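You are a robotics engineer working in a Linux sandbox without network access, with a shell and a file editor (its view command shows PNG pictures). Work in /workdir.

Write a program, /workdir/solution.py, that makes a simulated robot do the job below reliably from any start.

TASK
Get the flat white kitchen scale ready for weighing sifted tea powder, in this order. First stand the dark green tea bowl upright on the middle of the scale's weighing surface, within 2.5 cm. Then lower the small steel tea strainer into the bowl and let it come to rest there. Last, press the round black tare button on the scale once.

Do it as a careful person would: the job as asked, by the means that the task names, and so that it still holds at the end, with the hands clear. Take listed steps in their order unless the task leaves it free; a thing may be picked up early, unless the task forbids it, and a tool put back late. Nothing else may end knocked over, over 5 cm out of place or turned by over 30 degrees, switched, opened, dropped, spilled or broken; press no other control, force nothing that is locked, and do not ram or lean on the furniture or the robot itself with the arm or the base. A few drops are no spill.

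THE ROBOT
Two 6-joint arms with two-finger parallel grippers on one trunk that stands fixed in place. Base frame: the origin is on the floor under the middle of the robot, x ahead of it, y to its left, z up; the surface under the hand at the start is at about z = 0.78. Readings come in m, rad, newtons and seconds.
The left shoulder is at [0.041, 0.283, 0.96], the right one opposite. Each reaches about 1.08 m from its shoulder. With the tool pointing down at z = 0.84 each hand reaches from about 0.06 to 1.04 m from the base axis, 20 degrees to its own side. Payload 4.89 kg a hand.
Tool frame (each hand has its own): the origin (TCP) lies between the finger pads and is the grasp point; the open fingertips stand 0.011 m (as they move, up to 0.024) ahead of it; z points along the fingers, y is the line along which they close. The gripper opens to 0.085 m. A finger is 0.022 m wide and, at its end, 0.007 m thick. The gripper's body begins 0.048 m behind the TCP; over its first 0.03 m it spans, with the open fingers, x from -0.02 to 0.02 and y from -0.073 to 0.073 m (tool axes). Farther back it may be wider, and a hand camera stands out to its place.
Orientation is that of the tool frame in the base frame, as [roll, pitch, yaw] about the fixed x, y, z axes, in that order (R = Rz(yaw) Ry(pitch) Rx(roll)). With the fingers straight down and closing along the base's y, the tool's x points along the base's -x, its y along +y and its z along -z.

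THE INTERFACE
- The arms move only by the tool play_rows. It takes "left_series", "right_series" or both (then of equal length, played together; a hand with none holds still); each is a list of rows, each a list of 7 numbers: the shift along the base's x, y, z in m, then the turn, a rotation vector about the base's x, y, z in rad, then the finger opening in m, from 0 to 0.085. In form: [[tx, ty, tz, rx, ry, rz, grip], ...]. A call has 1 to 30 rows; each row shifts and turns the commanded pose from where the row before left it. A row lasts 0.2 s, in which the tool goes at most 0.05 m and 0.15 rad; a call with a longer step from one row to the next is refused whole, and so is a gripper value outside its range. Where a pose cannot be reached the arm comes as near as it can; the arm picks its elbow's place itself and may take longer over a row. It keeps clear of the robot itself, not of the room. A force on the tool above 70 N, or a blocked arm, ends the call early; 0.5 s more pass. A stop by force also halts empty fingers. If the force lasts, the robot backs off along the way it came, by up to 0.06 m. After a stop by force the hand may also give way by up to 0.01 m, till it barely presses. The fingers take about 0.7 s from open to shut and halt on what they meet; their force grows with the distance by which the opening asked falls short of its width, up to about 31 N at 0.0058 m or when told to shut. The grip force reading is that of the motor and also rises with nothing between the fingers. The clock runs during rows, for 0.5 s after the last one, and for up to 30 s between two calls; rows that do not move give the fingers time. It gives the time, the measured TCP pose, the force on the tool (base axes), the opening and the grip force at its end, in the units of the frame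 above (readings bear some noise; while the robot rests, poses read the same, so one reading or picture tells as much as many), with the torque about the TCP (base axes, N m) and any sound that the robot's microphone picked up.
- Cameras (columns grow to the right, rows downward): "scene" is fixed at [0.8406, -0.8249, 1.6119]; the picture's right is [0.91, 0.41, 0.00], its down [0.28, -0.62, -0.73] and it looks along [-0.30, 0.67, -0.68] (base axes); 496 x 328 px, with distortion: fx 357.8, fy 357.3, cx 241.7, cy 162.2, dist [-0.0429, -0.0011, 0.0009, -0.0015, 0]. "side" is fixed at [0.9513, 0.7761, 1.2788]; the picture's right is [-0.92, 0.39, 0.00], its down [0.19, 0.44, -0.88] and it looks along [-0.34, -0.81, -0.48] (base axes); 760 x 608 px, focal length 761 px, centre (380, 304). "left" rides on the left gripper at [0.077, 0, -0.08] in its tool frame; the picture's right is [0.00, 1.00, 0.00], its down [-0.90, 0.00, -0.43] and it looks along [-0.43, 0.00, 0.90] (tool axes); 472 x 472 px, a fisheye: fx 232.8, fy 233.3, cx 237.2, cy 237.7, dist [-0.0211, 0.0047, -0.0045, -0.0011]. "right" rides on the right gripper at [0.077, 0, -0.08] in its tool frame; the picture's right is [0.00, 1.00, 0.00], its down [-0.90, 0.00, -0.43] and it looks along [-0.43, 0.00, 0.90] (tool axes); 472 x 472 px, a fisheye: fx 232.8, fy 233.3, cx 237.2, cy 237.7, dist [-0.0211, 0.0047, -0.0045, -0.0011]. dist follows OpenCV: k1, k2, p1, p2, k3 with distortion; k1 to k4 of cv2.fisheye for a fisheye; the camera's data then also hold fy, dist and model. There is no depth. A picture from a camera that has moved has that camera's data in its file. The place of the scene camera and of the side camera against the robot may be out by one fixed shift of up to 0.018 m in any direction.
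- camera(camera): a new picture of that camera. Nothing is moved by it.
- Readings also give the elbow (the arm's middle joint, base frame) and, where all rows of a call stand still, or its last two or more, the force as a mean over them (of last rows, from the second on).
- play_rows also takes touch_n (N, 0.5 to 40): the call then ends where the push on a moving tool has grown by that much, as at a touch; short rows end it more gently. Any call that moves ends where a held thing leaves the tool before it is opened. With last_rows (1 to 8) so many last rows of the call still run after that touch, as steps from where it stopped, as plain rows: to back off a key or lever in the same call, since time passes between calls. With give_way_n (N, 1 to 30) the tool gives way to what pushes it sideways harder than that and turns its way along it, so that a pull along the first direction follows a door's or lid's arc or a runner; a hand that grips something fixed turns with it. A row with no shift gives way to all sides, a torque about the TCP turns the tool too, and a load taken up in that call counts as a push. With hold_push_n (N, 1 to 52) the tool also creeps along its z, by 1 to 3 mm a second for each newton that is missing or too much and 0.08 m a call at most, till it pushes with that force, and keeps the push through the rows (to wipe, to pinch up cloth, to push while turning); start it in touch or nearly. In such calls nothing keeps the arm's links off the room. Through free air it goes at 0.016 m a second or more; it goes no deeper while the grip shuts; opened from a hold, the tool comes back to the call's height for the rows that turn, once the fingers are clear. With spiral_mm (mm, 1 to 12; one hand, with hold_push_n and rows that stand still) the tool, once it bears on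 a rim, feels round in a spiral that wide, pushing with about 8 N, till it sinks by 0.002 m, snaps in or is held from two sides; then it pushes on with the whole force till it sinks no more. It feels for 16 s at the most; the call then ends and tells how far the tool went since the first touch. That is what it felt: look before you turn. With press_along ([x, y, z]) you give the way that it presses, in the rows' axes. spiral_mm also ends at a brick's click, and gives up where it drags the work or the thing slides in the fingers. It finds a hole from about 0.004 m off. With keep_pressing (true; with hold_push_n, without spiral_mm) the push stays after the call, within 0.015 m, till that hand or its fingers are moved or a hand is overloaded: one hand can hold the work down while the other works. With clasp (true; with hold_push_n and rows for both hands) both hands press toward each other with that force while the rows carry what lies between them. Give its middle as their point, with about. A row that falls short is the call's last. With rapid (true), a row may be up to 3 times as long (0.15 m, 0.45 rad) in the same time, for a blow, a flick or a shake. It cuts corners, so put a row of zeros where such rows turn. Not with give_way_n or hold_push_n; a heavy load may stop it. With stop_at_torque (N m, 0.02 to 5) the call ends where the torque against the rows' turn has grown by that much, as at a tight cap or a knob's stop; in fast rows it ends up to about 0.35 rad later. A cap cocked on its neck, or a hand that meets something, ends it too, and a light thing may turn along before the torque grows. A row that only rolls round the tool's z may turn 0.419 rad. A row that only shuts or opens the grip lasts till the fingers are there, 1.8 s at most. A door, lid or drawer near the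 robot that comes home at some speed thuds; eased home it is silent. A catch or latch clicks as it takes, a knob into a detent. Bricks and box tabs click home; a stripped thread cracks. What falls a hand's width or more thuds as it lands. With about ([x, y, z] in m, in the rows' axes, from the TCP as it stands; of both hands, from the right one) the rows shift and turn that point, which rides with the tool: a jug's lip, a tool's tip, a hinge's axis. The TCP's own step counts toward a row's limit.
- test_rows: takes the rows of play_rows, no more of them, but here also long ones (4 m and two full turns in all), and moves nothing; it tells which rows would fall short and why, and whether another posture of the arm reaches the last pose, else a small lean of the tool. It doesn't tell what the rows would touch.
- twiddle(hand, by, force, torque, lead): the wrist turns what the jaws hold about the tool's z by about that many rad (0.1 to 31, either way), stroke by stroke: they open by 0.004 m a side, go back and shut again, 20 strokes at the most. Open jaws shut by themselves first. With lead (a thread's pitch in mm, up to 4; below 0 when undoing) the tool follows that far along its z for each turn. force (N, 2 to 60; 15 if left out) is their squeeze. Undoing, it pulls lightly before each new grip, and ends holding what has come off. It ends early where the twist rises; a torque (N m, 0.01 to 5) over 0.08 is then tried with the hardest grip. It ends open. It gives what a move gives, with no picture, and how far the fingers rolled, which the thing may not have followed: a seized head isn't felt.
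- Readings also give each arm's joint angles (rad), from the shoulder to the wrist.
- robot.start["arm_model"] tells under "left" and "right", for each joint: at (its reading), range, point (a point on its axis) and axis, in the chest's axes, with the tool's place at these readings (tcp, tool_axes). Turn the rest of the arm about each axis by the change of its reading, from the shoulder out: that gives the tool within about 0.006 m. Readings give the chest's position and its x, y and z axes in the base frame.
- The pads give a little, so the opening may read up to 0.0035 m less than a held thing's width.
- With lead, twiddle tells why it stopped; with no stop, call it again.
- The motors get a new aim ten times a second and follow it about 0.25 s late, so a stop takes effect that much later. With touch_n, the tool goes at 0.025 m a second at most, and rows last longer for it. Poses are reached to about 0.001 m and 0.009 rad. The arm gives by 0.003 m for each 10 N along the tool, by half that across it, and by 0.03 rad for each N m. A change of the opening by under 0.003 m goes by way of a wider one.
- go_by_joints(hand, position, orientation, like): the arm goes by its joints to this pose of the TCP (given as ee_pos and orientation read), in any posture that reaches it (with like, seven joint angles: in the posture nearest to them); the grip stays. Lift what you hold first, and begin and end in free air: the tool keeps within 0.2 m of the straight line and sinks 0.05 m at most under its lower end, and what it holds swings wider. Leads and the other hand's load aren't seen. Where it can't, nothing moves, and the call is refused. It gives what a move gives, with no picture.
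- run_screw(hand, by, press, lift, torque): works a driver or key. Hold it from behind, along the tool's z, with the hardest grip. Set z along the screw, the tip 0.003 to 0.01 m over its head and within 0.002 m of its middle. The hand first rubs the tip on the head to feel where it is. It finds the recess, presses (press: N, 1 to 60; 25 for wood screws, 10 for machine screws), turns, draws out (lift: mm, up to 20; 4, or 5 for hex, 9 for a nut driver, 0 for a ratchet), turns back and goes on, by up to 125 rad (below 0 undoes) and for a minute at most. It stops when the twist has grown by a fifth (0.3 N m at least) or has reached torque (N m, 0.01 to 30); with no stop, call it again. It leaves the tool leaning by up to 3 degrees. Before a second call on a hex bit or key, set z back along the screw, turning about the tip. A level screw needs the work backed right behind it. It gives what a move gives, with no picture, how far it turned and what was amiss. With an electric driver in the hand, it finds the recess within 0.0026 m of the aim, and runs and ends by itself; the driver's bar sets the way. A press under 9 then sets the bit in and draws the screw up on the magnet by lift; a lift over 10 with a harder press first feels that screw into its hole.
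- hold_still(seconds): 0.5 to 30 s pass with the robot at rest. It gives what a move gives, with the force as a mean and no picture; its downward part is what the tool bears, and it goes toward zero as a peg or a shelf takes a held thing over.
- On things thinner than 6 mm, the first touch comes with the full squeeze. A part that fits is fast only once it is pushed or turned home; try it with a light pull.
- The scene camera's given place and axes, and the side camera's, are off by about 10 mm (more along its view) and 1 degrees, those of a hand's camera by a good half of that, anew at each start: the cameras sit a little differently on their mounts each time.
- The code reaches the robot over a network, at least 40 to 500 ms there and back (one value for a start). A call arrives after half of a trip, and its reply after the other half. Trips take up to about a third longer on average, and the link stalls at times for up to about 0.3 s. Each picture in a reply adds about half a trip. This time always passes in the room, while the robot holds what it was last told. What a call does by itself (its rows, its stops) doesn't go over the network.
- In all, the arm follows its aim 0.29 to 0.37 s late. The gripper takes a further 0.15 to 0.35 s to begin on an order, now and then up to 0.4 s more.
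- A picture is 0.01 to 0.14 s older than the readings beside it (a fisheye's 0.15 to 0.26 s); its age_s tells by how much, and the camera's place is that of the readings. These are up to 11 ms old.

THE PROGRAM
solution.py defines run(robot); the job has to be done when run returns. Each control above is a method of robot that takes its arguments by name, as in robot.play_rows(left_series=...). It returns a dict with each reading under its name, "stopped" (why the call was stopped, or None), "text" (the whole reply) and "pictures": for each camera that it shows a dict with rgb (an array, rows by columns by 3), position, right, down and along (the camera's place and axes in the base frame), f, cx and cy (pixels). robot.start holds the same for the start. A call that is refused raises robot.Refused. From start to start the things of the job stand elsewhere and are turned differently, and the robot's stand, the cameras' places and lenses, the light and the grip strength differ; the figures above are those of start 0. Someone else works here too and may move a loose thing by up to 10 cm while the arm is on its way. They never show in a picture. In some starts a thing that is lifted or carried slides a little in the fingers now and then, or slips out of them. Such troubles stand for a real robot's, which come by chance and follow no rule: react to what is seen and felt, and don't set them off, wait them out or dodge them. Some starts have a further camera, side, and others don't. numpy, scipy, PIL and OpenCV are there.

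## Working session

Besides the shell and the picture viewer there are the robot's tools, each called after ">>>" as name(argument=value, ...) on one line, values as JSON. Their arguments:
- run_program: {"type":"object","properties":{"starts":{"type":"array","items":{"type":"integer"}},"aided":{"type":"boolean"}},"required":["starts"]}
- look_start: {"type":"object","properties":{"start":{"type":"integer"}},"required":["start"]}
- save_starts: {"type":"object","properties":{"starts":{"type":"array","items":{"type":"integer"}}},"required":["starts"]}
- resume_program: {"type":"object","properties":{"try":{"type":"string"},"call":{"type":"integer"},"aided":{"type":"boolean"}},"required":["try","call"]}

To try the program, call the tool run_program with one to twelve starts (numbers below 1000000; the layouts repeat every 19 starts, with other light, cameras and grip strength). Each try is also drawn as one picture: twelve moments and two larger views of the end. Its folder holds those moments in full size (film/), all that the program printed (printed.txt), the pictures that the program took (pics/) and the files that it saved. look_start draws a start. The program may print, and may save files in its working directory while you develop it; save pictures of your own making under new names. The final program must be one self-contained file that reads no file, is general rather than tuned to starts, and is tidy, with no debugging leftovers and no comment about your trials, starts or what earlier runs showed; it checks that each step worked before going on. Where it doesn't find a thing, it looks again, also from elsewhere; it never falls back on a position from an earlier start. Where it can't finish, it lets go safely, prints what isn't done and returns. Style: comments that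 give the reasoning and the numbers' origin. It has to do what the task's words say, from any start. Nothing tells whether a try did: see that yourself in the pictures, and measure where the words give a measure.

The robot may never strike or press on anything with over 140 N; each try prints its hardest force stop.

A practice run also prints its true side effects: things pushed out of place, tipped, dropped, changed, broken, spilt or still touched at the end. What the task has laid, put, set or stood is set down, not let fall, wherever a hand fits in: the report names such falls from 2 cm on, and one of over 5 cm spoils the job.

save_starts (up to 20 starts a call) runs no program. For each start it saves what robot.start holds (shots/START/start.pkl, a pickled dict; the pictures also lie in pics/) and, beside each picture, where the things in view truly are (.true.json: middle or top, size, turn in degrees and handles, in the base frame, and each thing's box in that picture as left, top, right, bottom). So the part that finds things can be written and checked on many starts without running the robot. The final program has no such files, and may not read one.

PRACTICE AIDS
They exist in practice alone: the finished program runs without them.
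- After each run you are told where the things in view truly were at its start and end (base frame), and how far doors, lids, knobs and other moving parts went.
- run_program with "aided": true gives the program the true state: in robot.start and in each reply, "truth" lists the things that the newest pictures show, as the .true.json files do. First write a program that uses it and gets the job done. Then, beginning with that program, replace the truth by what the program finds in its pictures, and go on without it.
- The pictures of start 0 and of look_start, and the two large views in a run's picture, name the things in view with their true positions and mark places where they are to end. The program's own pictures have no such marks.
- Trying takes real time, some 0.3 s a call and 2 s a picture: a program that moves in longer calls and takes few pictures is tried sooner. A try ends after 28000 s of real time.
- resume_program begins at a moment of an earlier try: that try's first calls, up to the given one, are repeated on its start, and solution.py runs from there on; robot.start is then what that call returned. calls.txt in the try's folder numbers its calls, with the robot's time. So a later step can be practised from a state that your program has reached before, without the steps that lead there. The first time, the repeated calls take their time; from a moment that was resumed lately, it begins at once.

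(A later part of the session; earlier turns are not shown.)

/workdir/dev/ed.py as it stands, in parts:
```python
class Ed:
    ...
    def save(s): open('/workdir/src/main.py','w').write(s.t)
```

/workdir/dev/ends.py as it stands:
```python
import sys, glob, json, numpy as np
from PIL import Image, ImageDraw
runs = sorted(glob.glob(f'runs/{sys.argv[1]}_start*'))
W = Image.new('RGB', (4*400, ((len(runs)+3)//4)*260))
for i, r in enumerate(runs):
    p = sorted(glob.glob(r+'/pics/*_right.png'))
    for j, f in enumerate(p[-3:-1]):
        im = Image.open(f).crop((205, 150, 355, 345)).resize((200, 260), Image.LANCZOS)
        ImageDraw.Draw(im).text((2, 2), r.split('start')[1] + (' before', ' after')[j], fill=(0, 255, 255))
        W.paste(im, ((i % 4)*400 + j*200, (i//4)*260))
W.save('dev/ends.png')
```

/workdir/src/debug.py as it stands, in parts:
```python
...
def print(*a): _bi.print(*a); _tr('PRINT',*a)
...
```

```bash
cd /workdir && cmp src/main.py solution.py && echo same; ls runs | tail -14; python3 dev/ends.py 024; python3 -W ignore dev/t_dish.py 024
```

```text
same
023_start17
023_start6
024_start600
024_start601
024_start602
024_start603
024_start604
024_start605
024_start606
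024_start607
024_start608
024_start609
024_start610
024_start611
12 median [-8. -9. -8. -9.]
600 dishes [-2. -2.  0. -1.] drop,diff [(-2, 0, 0.76), (0, 2, 0.78), (17, 2, 0.79)]
609 dishes [ 0. -1.  0. -2.] drop,diff [(-2, 2, 0.74), (30, 1, 0.8)]
610 dishes [ 0.  0.  1. -2.] drop,diff [(4, 0, 0.75), (16, 3, 0.76)]
xy diff narrow/wide when not slid [2.  2.9 4. ]
```

View /workdir/runs/024_start600/film.png

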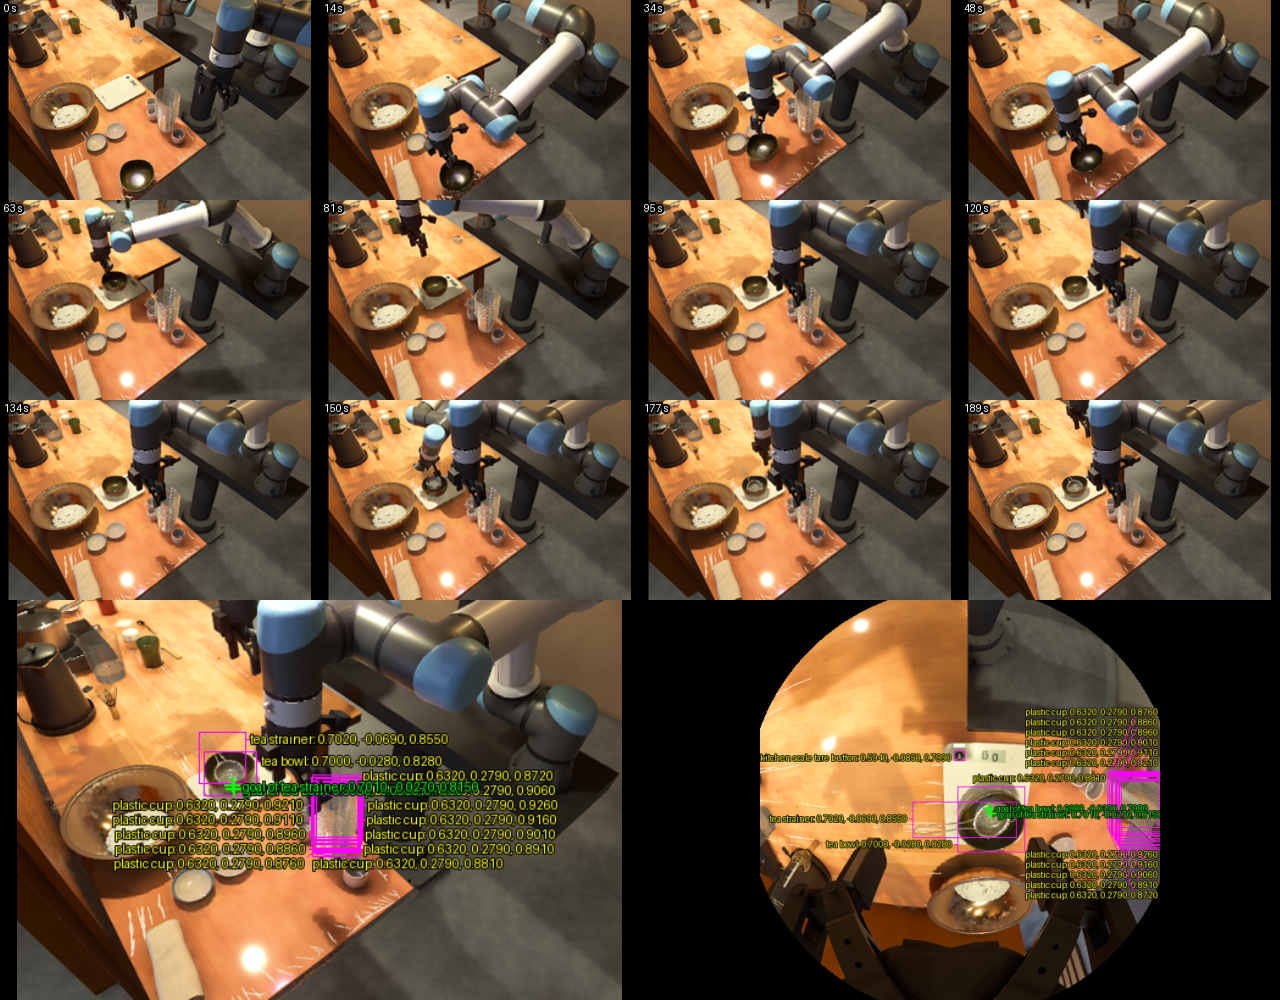

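View /workdir/dev/ends.png

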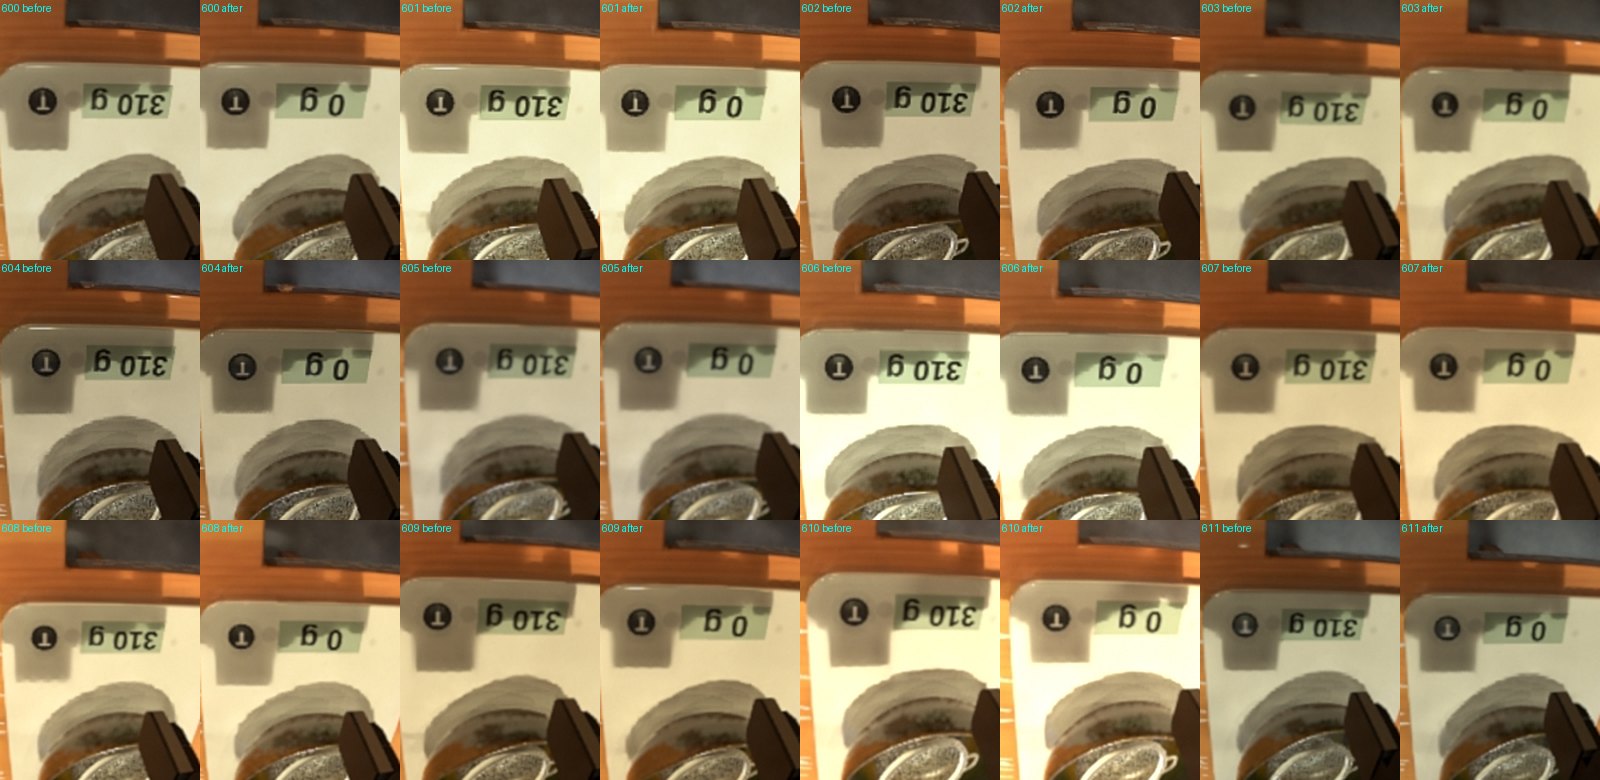

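```bash
cd /workdir && for s in 600 607 609; do echo "== $s"; ls runs/024_start$s; cat runs/024_start$s/printed.txt; grep -n -i -E "left the tool|thud|click|stopp" runs/024_start$s/calls.txt | cut -c1-260; done; echo; head -30 runs/024_start600/calls.txt | cut -c1-200
```

```text
== 600
calls.txt
film
film.png
pics
printed.txt
solution.py
Trying the bowl again: it slipped out of the fingers.
Trying the bowl again: it is no longer where it was.
Trying the strainer again: it slipped out of the fingers.
Done: the bowl stands 4 mm from the middle of the scale, the strainer rests in it, and tare is pressed.
== 607
calls.txt
film
film.png
pics
printed.txt
solution.py
Trying the strainer again: it has slid down.
Done: the bowl stands 3 mm from the middle of the scale, the strainer rests in it, and tare is pressed.
== 609
calls.txt
film
film.png
pics
printed.txt
solution.py
Trying the strainer again: it slipped out of the fingers.
Done: the bowl stands 8 mm from the middle of the scale, the strainer rests in it, and tare is pressed.

1 3.3 s play_rows
2 3.5 s camera
3 6.8 s play_rows
4 7.0 s camera
5 8.0 s test_rows
6 10.3 s play_rows
7 11.6 s play_rows
8 11.8 s camera
9 13.6 s play_rows
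10 13.7 s camera
11 17.6 s play_rows
12 17.7 s camera
13 19.9 s play_rows
14 22.2 s play_rows
15 22.4 s camera
16 25.6 s play_rows
17 27.9 s play_rows
18 28.0 s camera
19 29.0 s test_rows
20 34.3 s play_rows
21 34.5 s camera
22 36.2 s play_rows
23 36.4 s camera
24 38.0 s play_rows
25 43.3 s play_rows
26 43.5 s camera
27 44.5 s test_rows
28 46.4 s play_rows
29 46.6 s camera
30 48.4 s play_rows
```

```bash
cd /workdir && cat > dev/sheet.py <<'EOF'
import sys, glob, os
from PIL import Image, ImageDraw
tiles=[]
for run in sys.argv[1:]:
    for p in sorted(glob.glob(f'runs/{run}/pics/*.png')):
        n=os.path.basename(p)
        if n.startswith('000'): continue
        im=Image.open(p).convert('RGB').resize((200,200))
        ImageDraw.Draw(im).text((2,2),run[-3:]+' '+n[:-4],fill=(0,255,255))
        tiles.append(im)
W=9
sheet=Image.new('RGB',(200*W,200*((len(tiles)+W-1)//W)))
for i,t in enumerate(tiles): sheet.paste(t,(200*(i%W),200*(i//W)))
sheet.save('dev/sheet.png'); print(len(tiles))
EOF
python3 dev/sheet.py 024_start600 024_start609
```

```text
58
```

View /workdir/dev/sheet.png

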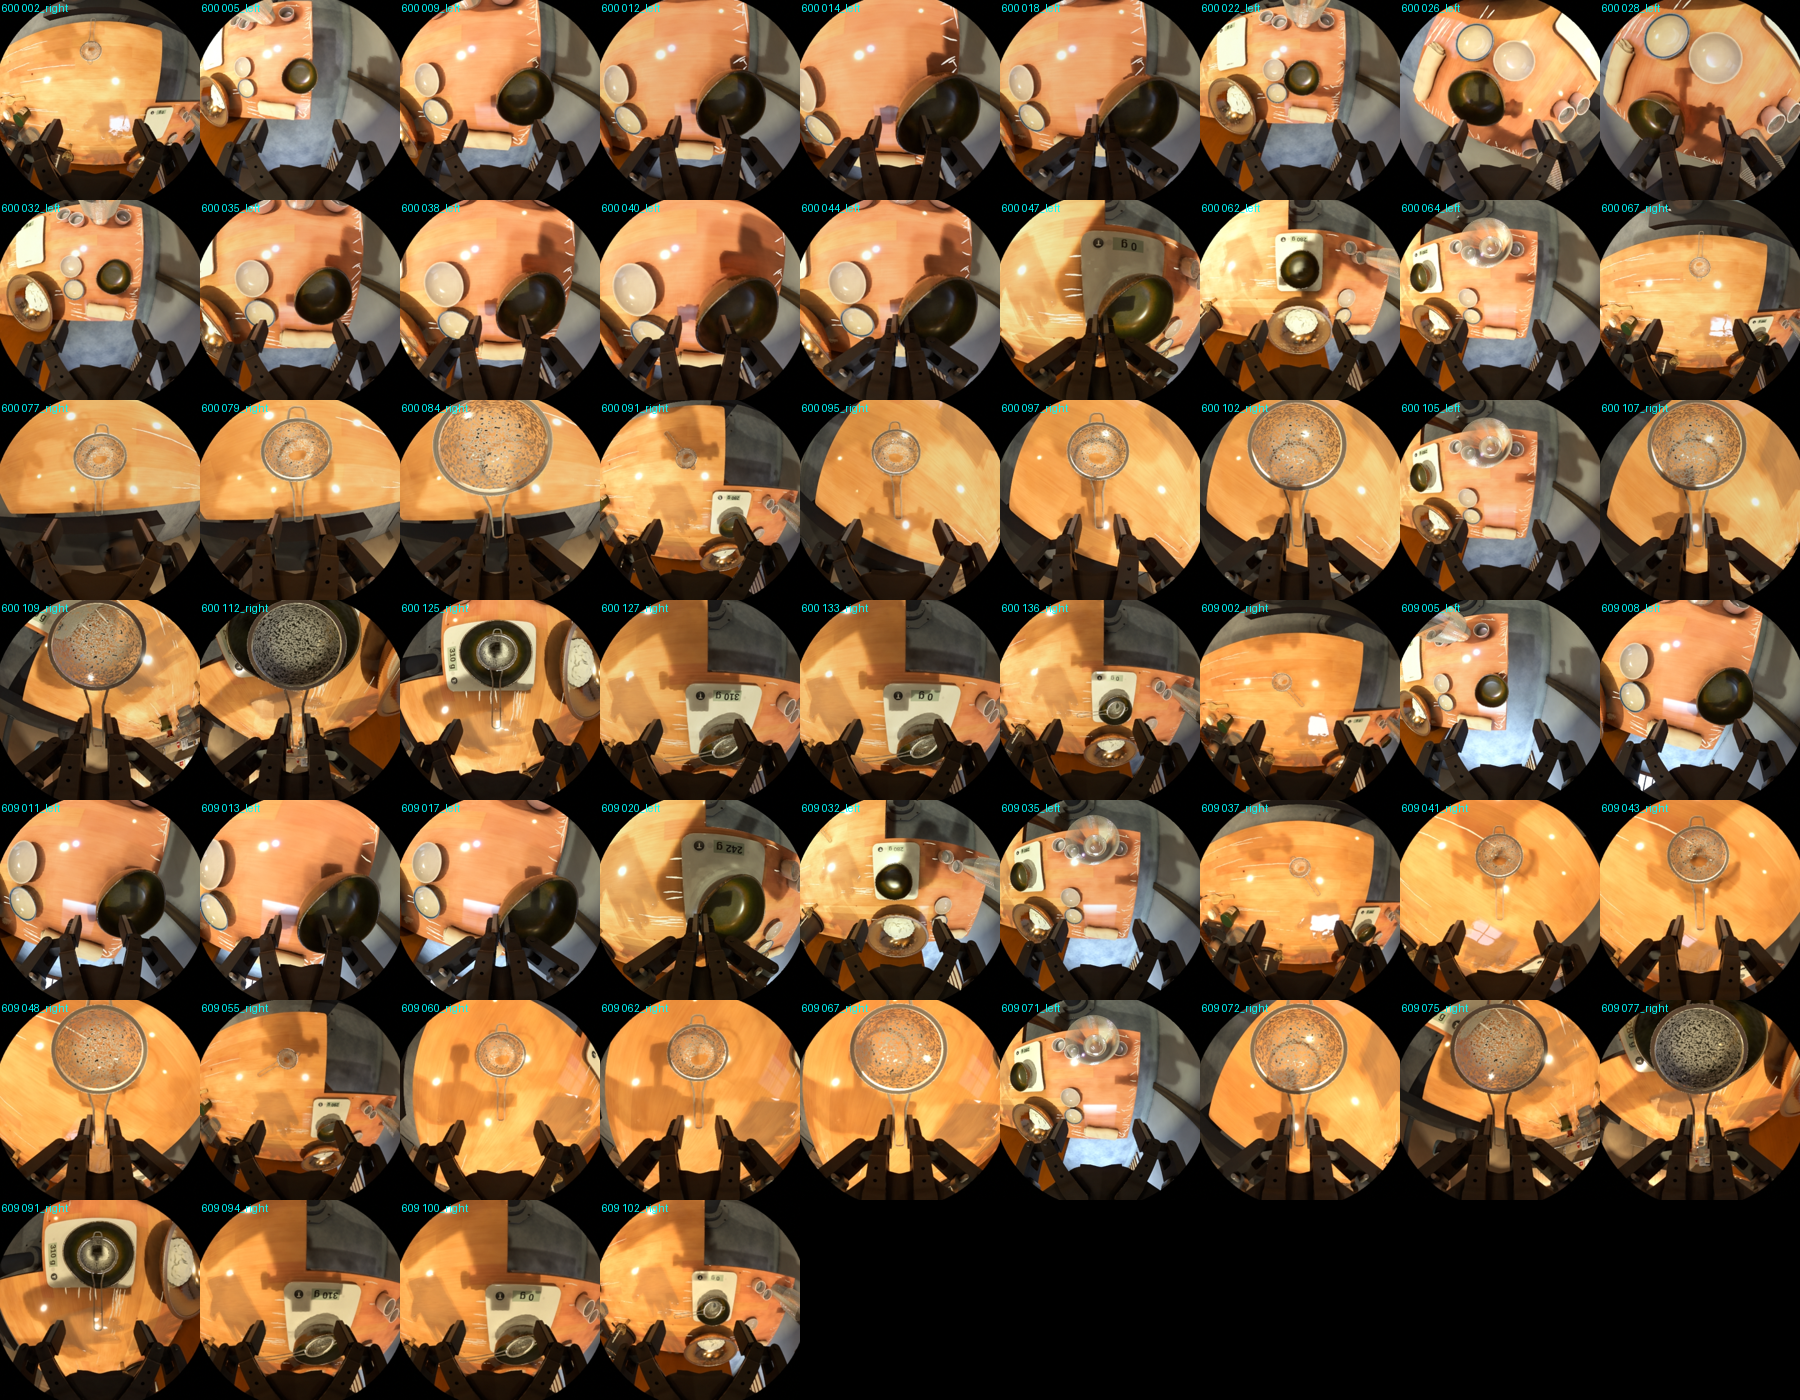

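>>> run_program(starts=[612,613,614,615,616,617,618,619,620,621,622,623])

```text
start 612: the program ran to its end; ended at 116 s after 70 calls; force stops 0; side effects: none; picture: runs/025_start612/film.png
truly, at the start (base frame, m): tea bowl middle [0.769, 0.346, 0.81], turned -166.0 degrees; kitchen scale pan top [0.698, -0.08, 0.798], turned -90.0 degrees; tea strainer middle [0.276, -0.368, 0.804], turned -61.0 degrees; kitchen scale tare button middle [0.594, -0.135, 0.799], slid to -0.0 (shut 0.0, open 0.002); plastic cup middle [0.632, 0.229, 0.926], turned -90.0 degrees; plastic cup middle [0.632, 0.229, 0.921], turned -90.0 degrees; plastic cup middle [0.632, 0.229, 0.916], turned -90.0 degrees; plastic cup middle [0.632, 0.229, 0.911], turned -90.0 degrees; plastic cup middle [0.632, 0.229, 0.906], turned -90.0 degrees; plastic cup middle [0.632, 0.229, 0.901], turned -90.0 degrees; plastic cup middle [0.632, 0.229, 0.896], turned -90.0 degrees; plastic cup middle [0.632, 0.229, 0.891], turned -90.0 degrees; plastic cup middle [0.632, 0.229, 0.886], turned -90.0 degrees; plastic cup middle [0.632, 0.229, 0.881], turned -90.0 degrees; plastic cup middle [0.632, 0.229, 0.876], turned -90.0 degrees; plastic cup middle [0.632, 0.229, 0.872], turned -90.0 degrees
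truly, at the end (base frame, m): tea bowl middle [0.698, -0.085, 0.828], turned 143.0 degrees; kitchen scale pan top [0.698, -0.08, 0.798], turned -90.0 degrees; tea strainer middle [0.699, -0.128, 0.856], turned 91.0 degrees; kitchen scale tare button middle [0.594, -0.135, 0.799], slid to -0.0 (shut 0.0, open 0.002); plastic cup middle [0.632, 0.229, 0.926], turned -90.0 degrees; plastic cup middle [0.632, 0.229, 0.921], turned -90.0 degrees; plastic cup middle [0.632, 0.229, 0.916], turned -90.0 degrees; plastic cup middle [0.632, 0.229, 0.911], turned -90.0 degrees; plastic cup middle [0.632, 0.229, 0.906], turned -90.0 degrees; plastic cup middle [0.632, 0.229, 0.901], turned -90.0 degrees; plastic cup middle [0.632, 0.229, 0.896], turned -90.0 degrees; plastic cup middle [0.632, 0.229, 0.891], turned -90.0 degrees; plastic cup middle [0.632, 0.229, 0.886], turned -90.0 degrees; plastic cup middle [0.632, 0.229, 0.881], turned -90.0 degrees; plastic cup middle [0.632, 0.229, 0.876], turned -90.0 degrees; plastic cup middle [0.632, 0.229, 0.872], turned -90.0 degrees
truly, parts that move: kitchen scale tare button slides from 0 (shut) to 2 (open) mm: -0 at the start, -0 to -0 on the way, -0 at the end
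Done: the bowl stands 3 mm from the middle of the scale, the strainer rests in it, and tare is pressed.

start 613: the program ran to its end; ended at 119 s after 65 calls; force stops 0; side effects: none; picture: runs/025_start613/film.png
truly, at the start (base frame, m): tea bowl middle [0.821, 0.384, 0.81], turned 57.0 degrees; kitchen scale pan top [0.698, -0.03, 0.798], turned -90.0 degrees; tea strainer middle [0.475, -0.387, 0.804], turned 106.0 degrees; kitchen scale tare button middle [0.594, -0.085, 0.799], slid to -0.0 (shut 0.0, open 0.002); plastic cup middle [0.632, 0.279, 0.926], turned -90.0 degrees; plastic cup middle [0.632, 0.279, 0.921], turned -90.0 degrees; plastic cup middle [0.632, 0.279, 0.916], turned -90.0 degrees; plastic cup middle [0.632, 0.279, 0.911], turned -90.0 degrees; plastic cup middle [0.632, 0.279, 0.906], turned -90.0 degrees; plastic cup middle [0.632, 0.279, 0.901], turned -90.0 degrees; plastic cup middle [0.632, 0.279, 0.896], turned -90.0 degrees; plastic cup middle [0.632, 0.279, 0.891], turned -90.0 degrees; plastic cup middle [0.632, 0.279, 0.886], turned -90.0 degrees; plastic cup middle [0.632, 0.279, 0.881], turned -90.0 degrees; plastic cup middle [0.632, 0.279, 0.876], turned -90.0 degrees; plastic cup middle [0.632, 0.279, 0.872], turned -90.0 degrees
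truly, at the end (base frame, m): tea bowl middle [0.7, -0.031, 0.828], turned 39.0 degrees; kitchen scale pan top [0.698, -0.03, 0.798], turned -90.0 degrees; tea strainer middle [0.703, -0.073, 0.855], turned 91.0 degrees; kitchen scale tare button middle [0.594, -0.085, 0.799], slid to -0.0 (shut 0.0, open 0.002); plastic cup middle [0.632, 0.279, 0.926], turned -90.0 degrees; plastic cup middle [0.632, 0.279, 0.921], turned -90.0 degrees; plastic cup middle [0.632, 0.279, 0.916], turned -90.0 degrees; plastic cup middle [0.632, 0.279, 0.911], turned -90.0 degrees; plastic cup middle [0.632, 0.279, 0.906], turned -90.0 degrees; plastic cup middle [0.632, 0.279, 0.901], turned -90.0 degrees; plastic cup middle [0.632, 0.279, 0.896], turned -90.0 degrees; plastic cup middle [0.632, 0.279, 0.891], turned -90.0 degrees; plastic cup middle [0.632, 0.279, 0.886], turned -90.0 degrees; plastic cup middle [0.632, 0.279, 0.881], turned -90.0 degrees; plastic cup middle [0.632, 0.279, 0.876], turned -90.0 degrees; plastic cup middle [0.632, 0.279, 0.872], turned -90.0 degrees
truly, parts that move: kitchen scale tare button slides from 0 (shut) to 2 (open) mm: -0 at the start, -0 to -0 on the way, -0 at the end
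Done: the bowl stands 2 mm from the middle of the scale, the strainer rests in it, and tare is pressed.

start 614: the program ran to its end; ended at 130 s after 79 calls; force stops 0; side effects: none; picture: runs/025_start614/film.png
truly, at the start (base frame, m): tea bowl middle [0.839, 0.378, 0.81], turned -47.0 degrees; kitchen scale pan top [0.698, -0.03, 0.798], turned -90.0 degrees; tea strainer middle [0.384, -0.201, 0.804], turned -167.0 degrees; kitchen scale tare button middle [0.594, -0.085, 0.799], slid to -0.0 (shut 0.0, open 0.002); plastic cup middle [0.632, 0.279, 0.926], turned -90.0 degrees; plastic cup middle [0.632, 0.279, 0.921], turned -90.0 degrees; plastic cup middle [0.632, 0.279, 0.916], turned -90.0 degrees; plastic cup middle [0.632, 0.279, 0.911], turned -90.0 degrees; plastic cup middle [0.632, 0.279, 0.906], turned -90.0 degrees; plastic cup middle [0.632, 0.279, 0.901], turned -90.0 degrees; plastic cup middle [0.632, 0.279, 0.896], turned -90.0 degrees; plastic cup middle [0.632, 0.279, 0.891], turned -90.0 degrees; plastic cup middle [0.632, 0.279, 0.886], turned -90.0 degrees; plastic cup middle [0.632, 0.279, 0.881], turned -90.0 degrees; plastic cup middle [0.632, 0.279, 0.876], turned -90.0 degrees; plastic cup middle [0.632, 0.279, 0.872], turned -90.0 degrees
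truly, at the end (base frame, m): tea bowl middle [0.701, -0.026, 0.828], turned -63.0 degrees; kitchen scale pan top [0.698, -0.03, 0.798], turned -90.0 degrees; tea strainer middle [0.701, -0.074, 0.856], turned 91.0 degrees; kitchen scale tare button middle [0.594, -0.085, 0.799], slid to -0.0 (shut 0.0, open 0.002); plastic cup middle [0.632, 0.279, 0.926], turned -90.0 degrees; plastic cup middle [0.632, 0.279, 0.921], turned -90.0 degrees; plastic cup middle [0.632, 0.279, 0.916], turned -90.0 degrees; plastic cup middle [0.632, 0.279, 0.911], turned -90.0 degrees; plastic cup middle [0.632, 0.279, 0.906], turned -90.0 degrees; plastic cup middle [0.632, 0.279, 0.901], turned -90.0 degrees; plastic cup middle [0.632, 0.279, 0.896], turned -90.0 degrees; plastic cup middle [0.632, 0.279, 0.891], turned -90.0 degrees; plastic cup middle [0.632, 0.279, 0.886], turned -90.0 degrees; plastic cup middle [0.632, 0.279, 0.881], turned -90.0 degrees; plastic cup middle [0.632, 0.279, 0.876], turned -90.0 degrees; plastic cup middle [0.632, 0.279, 0.872], turned -90.0 degrees
truly, parts that move: kitchen scale tare button slides from 0 (shut) to 2 (open) mm: -0 at the start, -0 to -0 on the way, -0 at the end
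Trying the strainer again: it slipped out of the fingers.
Done: the bowl stands 4 mm from the middle of the scale, the strainer rests in it, and tare is pressed.

start 615: the program ran to its end; ended at 129 s after 70 calls; force stops 0; side effects: none; picture: runs/025_start615/film.png
truly, at the start (base frame, m): tea bowl middle [0.872, 0.402, 0.81], turned -149.0 degrees; kitchen scale pan top [0.698, 0.02, 0.798], turned -90.0 degrees; tea strainer middle [0.384, -0.401, 0.804], turned -136.0 degrees; kitchen scale tare button middle [0.594, -0.035, 0.799], slid to -0.0 (shut 0.0, open 0.002); plastic cup middle [0.632, 0.329, 0.926], turned -90.0 degrees; plastic cup middle [0.632, 0.329, 0.921], turned -90.0 degrees; plastic cup middle [0.632, 0.329, 0.916], turned -90.0 degrees; plastic cup middle [0.632, 0.329, 0.911], turned -90.0 degrees; plastic cup middle [0.632, 0.329, 0.906], turned -90.0 degrees; plastic cup middle [0.632, 0.329, 0.901], turned -90.0 degrees; plastic cup middle [0.632, 0.329, 0.896], turned -90.0 degrees; plastic cup middle [0.632, 0.329, 0.891], turned -90.0 degrees; plastic cup middle [0.632, 0.329, 0.886], turned -90.0 degrees; plastic cup middle [0.632, 0.329, 0.881], turned -90.0 degrees; plastic cup middle [0.632, 0.329, 0.876], turned -90.0 degrees; plastic cup middle [0.632, 0.329, 0.872], turned -90.0 degrees
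truly, at the end (base frame, m): tea bowl middle [0.698, 0.014, 0.828], turned -166.0 degrees; kitchen scale pan top [0.698, 0.02, 0.798], turned -90.0 degrees; tea strainer middle [0.697, -0.032, 0.855], turned 90.0 degrees; kitchen scale tare button middle [0.594, -0.035, 0.799], slid to -0.0 (shut 0.0, open 0.002); plastic cup middle [0.632, 0.329, 0.926], turned -90.0 degrees; plastic cup middle [0.632, 0.329, 0.921], turned -90.0 degrees; plastic cup middle [0.632, 0.329, 0.916], turned -90.0 degrees; plastic cup middle [0.632, 0.329, 0.911], turned -90.0 degrees; plastic cup middle [0.632, 0.329, 0.906], turned -90.0 degrees; plastic cup middle [0.632, 0.329, 0.901], turned -90.0 degrees; plastic cup middle [0.632, 0.329, 0.896], turned -90.0 degrees; plastic cup middle [0.632, 0.329, 0.891], turned -90.0 degrees; plastic cup middle [0.632, 0.329, 0.886], turned -90.0 degrees; plastic cup middle [0.632, 0.329, 0.881], turned -90.0 degrees; plastic cup middle [0.632, 0.329, 0.876], turned -90.0 degrees; plastic cup middle [0.632, 0.329, 0.872], turned -90.0 degrees
truly, parts that move: kitchen scale tare button slides from 0 (shut) to 2 (open) mm: -0 at the start, -0 to -0 on the way, -0 at the end
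Done: the bowl stands 7 mm from the middle of the scale, the strainer rests in it, and tare is pressed.

start 616: the program ran to its end; ended at 112 s after 67 calls; force stops 0; side effects: none; picture: runs/025_start616/film.png
truly, at the start (base frame, m): tea bowl middle [0.829, 0.348, 0.81], turned 136.0 degrees; kitchen scale pan top [0.748, -0.03, 0.798], turned -90.0 degrees; tea strainer middle [0.352, -0.298, 0.804], turned -134.0 degrees; kitchen scale tare button middle [0.644, -0.085, 0.799], slid to -0.0 (shut 0.0, open 0.002); plastic cup middle [0.682, 0.279, 0.926], turned -90.0 degrees; plastic cup middle [0.682, 0.279, 0.921], turned -90.0 degrees; plastic cup middle [0.682, 0.279, 0.916], turned -90.0 degrees; plastic cup middle [0.682, 0.279, 0.911], turned -90.0 degrees; plastic cup middle [0.682, 0.279, 0.906], turned -90.0 degrees; plastic cup middle [0.682, 0.279, 0.901], turned -90.0 degrees; plastic cup middle [0.682, 0.279, 0.896], turned -90.0 degrees; plastic cup middle [0.682, 0.279, 0.891], turned -90.0 degrees; plastic cup middle [0.682, 0.279, 0.886], turned -90.0 degrees; plastic cup middle [0.682, 0.279, 0.881], turned -90.0 degrees; plastic cup middle [0.682, 0.279, 0.876], turned -90.0 degrees; plastic cup middle [0.682, 0.279, 0.872], turned -90.0 degrees
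truly, at the end (base frame, m): tea bowl middle [0.749, -0.033, 0.828], turned 93.0 degrees; kitchen scale pan top [0.748, -0.03, 0.798], turned -90.0 degrees; tea strainer middle [0.754, -0.074, 0.855], turned 89.0 degrees; kitchen scale tare button middle [0.644, -0.085, 0.799], slid to -0.0 (shut 0.0, open 0.002); plastic cup middle [0.682, 0.279, 0.926], turned -90.0 degrees; plastic cup middle [0.682, 0.279, 0.921], turned -90.0 degrees; plastic cup middle [0.682, 0.279, 0.916], turned -90.0 degrees; plastic cup middle [0.682, 0.279, 0.911], turned -90.0 degrees; plastic cup middle [0.682, 0.279, 0.906], turned -90.0 degrees; plastic cup middle [0.682, 0.279, 0.901], turned -90.0 degrees; plastic cup middle [0.682, 0.279, 0.896], turned -90.0 degrees; plastic cup middle [0.682, 0.279, 0.891], turned -90.0 degrees; plastic cup middle [0.682, 0.279, 0.886], turned -90.0 degrees; plastic cup middle [0.682, 0.279, 0.881], turned -90.0 degrees; plastic cup middle [0.682, 0.279, 0.876], turned -90.0 degrees; plastic cup middle [0.682, 0.279, 0.872], turned -90.0 degrees
truly, parts that move: kitchen scale tare button slides from 0 (shut) to 2 (open) mm: -0 at the start, -0 to -0 on the way, -0 at the end
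Done: the bowl stands 4 mm from the middle of the scale, the strainer rests in it, and tare is pressed.

start 617: the program ran to its end; ended at 116 s after 63 calls; force stops 0; side effects: none; picture: runs/025_start617/film.png
truly, at the start (base frame, m): tea bowl middle [0.81, 0.348, 0.81], turned -136.0 degrees; kitchen scale pan top [0.698, -0.03, 0.798], turned -90.0 degrees; tea strainer middle [0.354, -0.451, 0.804], turned -129.0 degrees; kitchen scale tare button middle [0.594, -0.085, 0.799], slid to -0.0 (shut 0.0, open 0.002); plastic cup middle [0.632, 0.279, 0.926], turned -90.0 degrees; plastic cup middle [0.632, 0.279, 0.921], turned -90.0 degrees; plastic cup middle [0.632, 0.279, 0.916], turned -90.0 degrees; plastic cup middle [0.632, 0.279, 0.911], turned -90.0 degrees; plastic cup middle [0.632, 0.279, 0.906], turned -90.0 degrees; plastic cup middle [0.632, 0.279, 0.901], turned -90.0 degrees; plastic cup middle [0.632, 0.279, 0.896], turned -90.0 degrees; plastic cup middle [0.632, 0.279, 0.891], turned -90.0 degrees; plastic cup middle [0.632, 0.279, 0.886], turned -90.0 degrees; plastic cup middle [0.632, 0.279, 0.881], turned -90.0 degrees; plastic cup middle [0.632, 0.279, 0.876], turned -90.0 degrees; plastic cup middle [0.632, 0.279, 0.872], turned -90.0 degrees
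truly, at the end (base frame, m): tea bowl middle [0.7, -0.032, 0.828], turned -167.0 degrees; kitchen scale pan top [0.698, -0.03, 0.798], turned -90.0 degrees; tea strainer middle [0.698, -0.076, 0.855], turned 93.0 degrees; kitchen scale tare button middle [0.594, -0.085, 0.799], slid to -0.0 (shut 0.0, open 0.002); plastic cup middle [0.632, 0.279, 0.926], turned -90.0 degrees; plastic cup middle [0.632, 0.279, 0.921], turned -90.0 degrees; plastic cup middle [0.632, 0.279, 0.916], turned -90.0 degrees; plastic cup middle [0.632, 0.279, 0.911], turned -90.0 degrees; plastic cup middle [0.632, 0.279, 0.906], turned -90.0 degrees; plastic cup middle [0.632, 0.279, 0.901], turned -90.0 degrees; plastic cup middle [0.632, 0.279, 0.896], turned -90.0 degrees; plastic cup middle [0.632, 0.279, 0.891], turned -90.0 degrees; plastic cup middle [0.632, 0.279, 0.886], turned -90.0 degrees; plastic cup middle [0.632, 0.279, 0.881], turned -90.0 degrees; plastic cup middle [0.632, 0.279, 0.876], turned -90.0 degrees; plastic cup middle [0.632, 0.279, 0.872], turned -90.0 degrees
truly, parts that move: kitchen scale tare button slides from 0 (shut) to 2 (open) mm: -0 at the start, -0 to -0 on the way, -0 at the end
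Done: the bowl stands 2 mm from the middle of the scale, the strainer rests in it, and tare is pressed.

start 618: the program ran to its end; ended at 117 s after 65 calls; force stops 0; side effects: none; picture: runs/025_start618/film.png
truly, at the start (base frame, m): tea bowl middle [0.888, 0.442, 0.81], turned 1.0 degrees; kitchen scale pan top [0.698, 0.02, 0.798], turned -90.0 degrees; tea strainer middle [0.317, -0.124, 0.804], turned 170.0 degrees; kitchen scale tare button middle [0.594, -0.035, 0.799], slid to -0.0 (shut 0.0, open 0.002); plastic cup middle [0.632, 0.329, 0.926], turned -90.0 degrees; plastic cup middle [0.632, 0.329, 0.921], turned -90.0 degrees; plastic cup middle [0.632, 0.329, 0.916], turned -90.0 degrees; plastic cup middle [0.632, 0.329, 0.911], turned -90.0 degrees; plastic cup middle [0.632, 0.329, 0.906], turned -90.0 degrees; plastic cup middle [0.632, 0.329, 0.901], turned -90.0 degrees; plastic cup middle [0.632, 0.329, 0.896], turned -90.0 degrees; plastic cup middle [0.632, 0.329, 0.891], turned -90.0 degrees; plastic cup middle [0.632, 0.329, 0.886], turned -90.0 degrees; plastic cup middle [0.632, 0.329, 0.881], turned -90.0 degrees; plastic cup middle [0.632, 0.329, 0.876], turned -90.0 degrees; plastic cup middle [0.632, 0.329, 0.872], turned -90.0 degrees
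truly, at the end (base frame, m): tea bowl middle [0.697, 0.021, 0.828], turned -10.0 degrees; kitchen scale pan top [0.698, 0.02, 0.798], turned -90.0 degrees; tea strainer middle [0.699, -0.026, 0.856], turned 88.0 degrees; kitchen scale tare button middle [0.594, -0.035, 0.799], slid to -0.0 (shut 0.0, open 0.002); plastic cup middle [0.632, 0.329, 0.926], turned -90.0 degrees; plastic cup middle [0.632, 0.329, 0.921], turned -90.0 degrees; plastic cup middle [0.632, 0.329, 0.916], turned -90.0 degrees; plastic cup middle [0.632, 0.329, 0.911], turned -90.0 degrees; plastic cup middle [0.632, 0.329, 0.906], turned -90.0 degrees; plastic cup middle [0.632, 0.329, 0.901], turned -90.0 degrees; plastic cup middle [0.632, 0.329, 0.896], turned -90.0 degrees; plastic cup middle [0.632, 0.329, 0.891], turned -90.0 degrees; plastic cup middle [0.632, 0.329, 0.886], turned -90.0 degrees; plastic cup middle [0.632, 0.329, 0.881], turned -90.0 degrees; plastic cup middle [0.632, 0.329, 0.876], turned -90.0 degrees; plastic cup middle [0.632, 0.329, 0.872], turned -90.0 degrees
truly, parts that move: kitchen scale tare button slides from 0 (shut) to 2 (open) mm: -0 at the start, -0 to -0 on the way, -0 at the end
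Done: the bowl stands 1 mm from the middle of the scale, the strainer rests in it, and tare is pressed.

start 619: the program ran to its end; ended at 110 s after 72 calls; force stops 0; side effects: none; picture: runs/025_start619/film.png
truly, at the start (base frame, m): tea bowl middle [0.865, 0.402, 0.81], turned 90.0 degrees; kitchen scale pan top [0.698, -0.03, 0.798], turned -90.0 degrees; tea strainer middle [0.297, -0.356, 0.803], turned -2.0 degrees; kitchen scale tare button middle [0.594, -0.085, 0.799], slid to -0.0 (shut 0.0, open 0.002); plastic cup middle [0.632, 0.279, 0.926], turned -90.0 degrees; plastic cup middle [0.632, 0.279, 0.921], turned -90.0 degrees; plastic cup middle [0.632, 0.279, 0.916], turned -90.0 degrees; plastic cup middle [0.632, 0.279, 0.911], turned -90.0 degrees; plastic cup middle [0.632, 0.279, 0.906], turned -90.0 degrees; plastic cup middle [0.632, 0.279, 0.901], turned -90.0 degrees; plastic cup middle [0.632, 0.279, 0.896], turned -90.0 degrees; plastic cup middle [0.632, 0.279, 0.891], turned -90.0 degrees; plastic cup middle [0.632, 0.279, 0.886], turned -90.0 degrees; plastic cup middle [0.632, 0.279, 0.881], turned -90.0 degrees; plastic cup middle [0.632, 0.279, 0.876], turned -90.0 degrees; plastic cup middle [0.632, 0.279, 0.872], turned -90.0 degrees
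truly, at the end (base frame, m): tea bowl middle [0.698, -0.033, 0.828], turned 92.0 degrees; kitchen scale pan top [0.698, -0.03, 0.798], turned -90.0 degrees; tea strainer middle [0.703, -0.076, 0.855], turned 92.0 degrees; kitchen scale tare button middle [0.594, -0.085, 0.799], slid to -0.0 (shut 0.0, open 0.002); plastic cup middle [0.632, 0.279, 0.926], turned -90.0 degrees; plastic cup middle [0.632, 0.279, 0.921], turned -90.0 degrees; plastic cup middle [0.632, 0.279, 0.916], turned -90.0 degrees; plastic cup middle [0.632, 0.279, 0.911], turned -90.0 degrees; plastic cup middle [0.632, 0.279, 0.906], turned -90.0 degrees; plastic cup middle [0.632, 0.279, 0.901], turned -90.0 degrees; plastic cup middle [0.632, 0.279, 0.896], turned -90.0 degrees; plastic cup middle [0.632, 0.279, 0.891], turned -90.0 degrees; plastic cup middle [0.632, 0.279, 0.886], turned -90.0 degrees; plastic cup middle [0.632, 0.279, 0.881], turned -90.0 degrees; plastic cup middle [0.632, 0.279, 0.876], turned -90.0 degrees; plastic cup middle [0.632, 0.279, 0.872], turned -90.0 degrees
truly, parts that move: kitchen scale tare button slides from 0 (shut) to 2 (open) mm: -0 at the start, -0 to -0 on the way, -0 at the end
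Done: the bowl stands 1 mm from the middle of the scale, the strainer rests in it, and tare is pressed.

start 620: the program ran to its end; ended at 119 s after 67 calls; force stops 0; side effects: none; picture: runs/025_start620/film.png
truly, at the start (base frame, m): tea bowl middle [0.868, 0.341, 0.81], turned -153.0 degrees; kitchen scale pan top [0.698, -0.03, 0.798], turned -90.0 degrees; tea strainer middle [0.308, -0.195, 0.804], turned -177.0 degrees; kitchen scale tare button middle [0.594, -0.085, 0.799], slid to -0.0 (shut 0.0, open 0.002); plastic cup middle [0.632, 0.279, 0.926], turned -90.0 degrees; plastic cup middle [0.632, 0.279, 0.921], turned -90.0 degrees; plastic cup middle [0.632, 0.279, 0.916], turned -90.0 degrees; plastic cup middle [0.632, 0.279, 0.911], turned -90.0 degrees; plastic cup middle [0.632, 0.279, 0.906], turned -90.0 degrees; plastic cup middle [0.632, 0.279, 0.901], turned -90.0 degrees; plastic cup middle [0.632, 0.279, 0.896], turned -90.0 degrees; plastic cup middle [0.632, 0.279, 0.891], turned -90.0 degrees; plastic cup middle [0.632, 0.279, 0.886], turned -90.0 degrees; plastic cup middle [0.632, 0.279, 0.881], turned -90.0 degrees; plastic cup middle [0.632, 0.279, 0.876], turned -90.0 degrees; plastic cup middle [0.632, 0.279, 0.872], turned -90.0 degrees
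truly, at the end (base frame, m): tea bowl middle [0.703, -0.033, 0.828], turned -169.0 degrees; kitchen scale pan top [0.698, -0.03, 0.798], turned -90.0 degrees; tea strainer middle [0.7, -0.076, 0.855], turned 91.0 degrees; kitchen scale tare button middle [0.594, -0.085, 0.799], slid to -0.0 (shut 0.0, open 0.002); plastic cup middle [0.632, 0.279, 0.926], turned -90.0 degrees; plastic cup middle [0.632, 0.279, 0.921], turned -90.0 degrees; plastic cup middle [0.632, 0.279, 0.916], turned -90.0 degrees; plastic cup middle [0.632, 0.279, 0.911], turned -90.0 degrees; plastic cup middle [0.632, 0.279, 0.906], turned -90.0 degrees; plastic cup middle [0.632, 0.279, 0.901], turned -90.0 degrees; plastic cup middle [0.632, 0.279, 0.896], turned -90.0 degrees; plastic cup middle [0.632, 0.279, 0.891], turned -90.0 degrees; plastic cup middle [0.632, 0.279, 0.886], turned -90.0 degrees; plastic cup middle [0.632, 0.279, 0.881], turned -90.0 degrees; plastic cup middle [0.632, 0.279, 0.876], turned -90.0 degrees; plastic cup middle [0.632, 0.279, 0.872], turned -90.0 degrees
truly, parts that move: kitchen scale tare button slides from 0 (shut) to 2 (open) mm: -0 at the start, -0 to -0 on the way, -0 at the end
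Done: the bowl stands 2 mm from the middle of the scale, the strainer rests in it, and tare is pressed.

start 621: the program ran to its end; ended at 114 s after 71 calls; force stops 0; side effects: none; picture: runs/025_start621/film.png
truly, at the start (base frame, m): tea bowl middle [0.876, 0.269, 0.81], turned 79.0 degrees; kitchen scale pan top [0.698, -0.08, 0.798], turned -90.0 degrees; tea strainer middle [0.291, -0.449, 0.804], turned -111.0 degrees; kitchen scale tare button middle [0.594, -0.135, 0.799], slid to -0.0 (shut 0.0, open 0.002); plastic cup middle [0.632, 0.229, 0.926], turned -90.0 degrees; plastic cup middle [0.632, 0.229, 0.921], turned -90.0 degrees; plastic cup middle [0.632, 0.229, 0.916], turned -90.0 degrees; plastic cup middle [0.632, 0.229, 0.911], turned -90.0 degrees; plastic cup middle [0.632, 0.229, 0.906], turned -90.0 degrees; plastic cup middle [0.632, 0.229, 0.901], turned -90.0 degrees; plastic cup middle [0.632, 0.229, 0.896], turned -90.0 degrees; plastic cup middle [0.632, 0.229, 0.891], turned -90.0 degrees; plastic cup middle [0.632, 0.229, 0.886], turned -90.0 degrees; plastic cup middle [0.632, 0.229, 0.881], turned -90.0 degrees; plastic cup middle [0.632, 0.229, 0.876], turned -90.0 degrees; plastic cup middle [0.632, 0.229, 0.872], turned -90.0 degrees
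truly, at the end (base frame, m): tea bowl middle [0.698, -0.084, 0.828], turned 60.0 degrees; kitchen scale pan top [0.698, -0.08, 0.798], turned -90.0 degrees; tea strainer middle [0.701, -0.13, 0.856], turned 90.0 degrees; kitchen scale tare button middle [0.594, -0.135, 0.799], slid to -0.0 (shut 0.0, open 0.002); plastic cup middle [0.632, 0.229, 0.926], turned -90.0 degrees; plastic cup middle [0.632, 0.229, 0.921], turned -90.0 degrees; plastic cup middle [0.632, 0.229, 0.916], turned -90.0 degrees; plastic cup middle [0.632, 0.229, 0.911], turned -90.0 degrees; plastic cup middle [0.632, 0.229, 0.906], turned -90.0 degrees; plastic cup middle [0.632, 0.229, 0.901], turned -90.0 degrees; plastic cup middle [0.632, 0.229, 0.896], turned -90.0 degrees; plastic cup middle [0.632, 0.229, 0.891], turned -90.0 degrees; plastic cup middle [0.632, 0.229, 0.886], turned -90.0 degrees; plastic cup middle [0.632, 0.229, 0.881], turned -90.0 degrees; plastic cup middle [0.632, 0.229, 0.876], turned -90.0 degrees; plastic cup middle [0.632, 0.229, 0.872], turned -90.0 degrees
truly, parts that move: kitchen scale tare button slides from 0 (shut) to 2 (open) mm: -0 at the start, -0 to -0 on the way, -0 at the end
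Done: the bowl stands 3 mm from the middle of the scale, the strainer rests in it, and tare is pressed.

start 622: the program ran to its end; ended at 140 s after 70 calls; force stops 0; side effects: none; picture: runs/025_start622/film.png
truly, at the start (base frame, m): tea bowl middle [0.831, 0.239, 0.81], turned -22.0 degrees; kitchen scale pan top [0.698, -0.13, 0.798], turned -90.0 degrees; tea strainer middle [0.423, -0.227, 0.804], turned -176.0 degrees; kitchen scale tare button middle [0.594, -0.185, 0.799], slid to -0.0 (shut 0.0, open 0.002); plastic cup middle [0.632, 0.179, 0.926], turned -90.0 degrees; plastic cup middle [0.632, 0.179, 0.921], turned -90.0 degrees; plastic cup middle [0.632, 0.179, 0.916], turned -90.0 degrees; plastic cup middle [0.632, 0.179, 0.911], turned -90.0 degrees; plastic cup middle [0.632, 0.179, 0.906], turned -90.0 degrees; plastic cup middle [0.632, 0.179, 0.901], turned -90.0 degrees; plastic cup middle [0.632, 0.179, 0.896], turned -90.0 degrees; plastic cup middle [0.632, 0.179, 0.891], turned -90.0 degrees; plastic cup middle [0.632, 0.179, 0.886], turned -90.0 degrees; plastic cup middle [0.632, 0.179, 0.881], turned -90.0 degrees; plastic cup middle [0.632, 0.179, 0.876], turned -90.0 degrees; plastic cup middle [0.632, 0.179, 0.872], turned -90.0 degrees
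truly, at the end (base frame, m): tea bowl middle [0.701, -0.127, 0.828], turned 36.0 degrees; kitchen scale pan top [0.698, -0.13, 0.798], turned -90.0 degrees; tea strainer middle [0.702, -0.175, 0.856], turned 92.0 degrees; kitchen scale tare button middle [0.594, -0.185, 0.799], slid to -0.0 (shut 0.0, open 0.002); plastic cup middle [0.632, 0.179, 0.926], turned -90.0 degrees; plastic cup middle [0.632, 0.179, 0.921], turned -90.0 degrees; plastic cup middle [0.632, 0.179, 0.916], turned -90.0 degrees; plastic cup middle [0.632, 0.179, 0.911], turned -90.0 degrees; plastic cup middle [0.632, 0.179, 0.906], turned -90.0 degrees; plastic cup middle [0.632, 0.179, 0.901], turned -90.0 degrees; plastic cup middle [0.632, 0.179, 0.896], turned -90.0 degrees; plastic cup middle [0.632, 0.179, 0.891], turned -90.0 degrees; plastic cup middle [0.632, 0.179, 0.886], turned -90.0 degrees; plastic cup middle [0.632, 0.179, 0.881], turned -90.0 degrees; plastic cup middle [0.632, 0.179, 0.876], turned -90.0 degrees; plastic cup middle [0.632, 0.179, 0.872], turned -90.0 degrees
truly, parts that move: kitchen scale tare button slides from 0 (shut) to 2 (open) mm: -0 at the start, -0 to -0 on the way, -0 at the end
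Done: the bowl stands 5 mm from the middle of the scale, the strainer rests in it, and tare is pressed.

start 623: the program ran to its end; ended at 117 s after 65 calls; force stops 0; side effects: none; picture: runs/025_start623/film.png
truly, at the start (base frame, m): tea bowl middle [0.911, 0.324, 0.81], turned -96.0 degrees; kitchen scale pan top [0.748, -0.03, 0.798], turned -90.0 degrees; tea strainer middle [0.372, -0.418, 0.804], turned -145.0 degrees; kitchen scale tare button middle [0.644, -0.085, 0.799], slid to -0.0 (shut 0.0, open 0.002); plastic cup middle [0.682, 0.279, 0.926], turned -90.0 degrees; plastic cup middle [0.682, 0.279, 0.921], turned -90.0 degrees; plastic cup middle [0.682, 0.279, 0.916], turned -90.0 degrees; plastic cup middle [0.682, 0.279, 0.911], turned -90.0 degrees; plastic cup middle [0.682, 0.279, 0.906], turned -90.0 degrees; plastic cup middle [0.682, 0.279, 0.901], turned -90.0 degrees; plastic cup middle [0.682, 0.279, 0.896], turned -90.0 degrees; plastic cup middle [0.682, 0.279, 0.891], turned -90.0 degrees; plastic cup middle [0.682, 0.279, 0.886], turned -90.0 degrees; plastic cup middle [0.682, 0.279, 0.881], turned -90.0 degrees; plastic cup middle [0.682, 0.279, 0.876], turned -90.0 degrees; plastic cup middle [0.682, 0.279, 0.872], turned -90.0 degrees
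truly, at the end (base frame, m): tea bowl middle [0.754, -0.032, 0.828], turned -101.0 degrees; kitchen scale pan top [0.748, -0.03, 0.798], turned -90.0 degrees; tea strainer middle [0.752, -0.081, 0.857], turned 90.0 degrees; kitchen scale tare button middle [0.644, -0.085, 0.799], slid to -0.0 (shut 0.0, open 0.002); plastic cup middle [0.682, 0.279, 0.926], turned -90.0 degrees; plastic cup middle [0.682, 0.279, 0.921], turned -90.0 degrees; plastic cup middle [0.682, 0.279, 0.916], turned -90.0 degrees; plastic cup middle [0.682, 0.279, 0.911], turned -90.0 degrees; plastic cup middle [0.682, 0.279, 0.906], turned -90.0 degrees; plastic cup middle [0.682, 0.279, 0.901], turned -90.0 degrees; plastic cup middle [0.682, 0.279, 0.896], turned -90.0 degrees; plastic cup middle [0.682, 0.279, 0.891], turned -90.0 degrees; plastic cup middle [0.682, 0.279, 0.886], turned -90.0 degrees; plastic cup middle [0.682, 0.279, 0.881], turned -90.0 degrees; plastic cup middle [0.682, 0.279, 0.876], turned -90.0 degrees; plastic cup middle [0.682, 0.279, 0.872], turned -90.0 degrees
truly, parts that move: kitchen scale tare button slides from 0 (shut) to 2 (open) mm: -0 at the start, -0 to -0 on the way, -0 at the end
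Done: the bowl stands 7 mm from the middle of the scale, the strainer rests in it, and tare is pressed.
```

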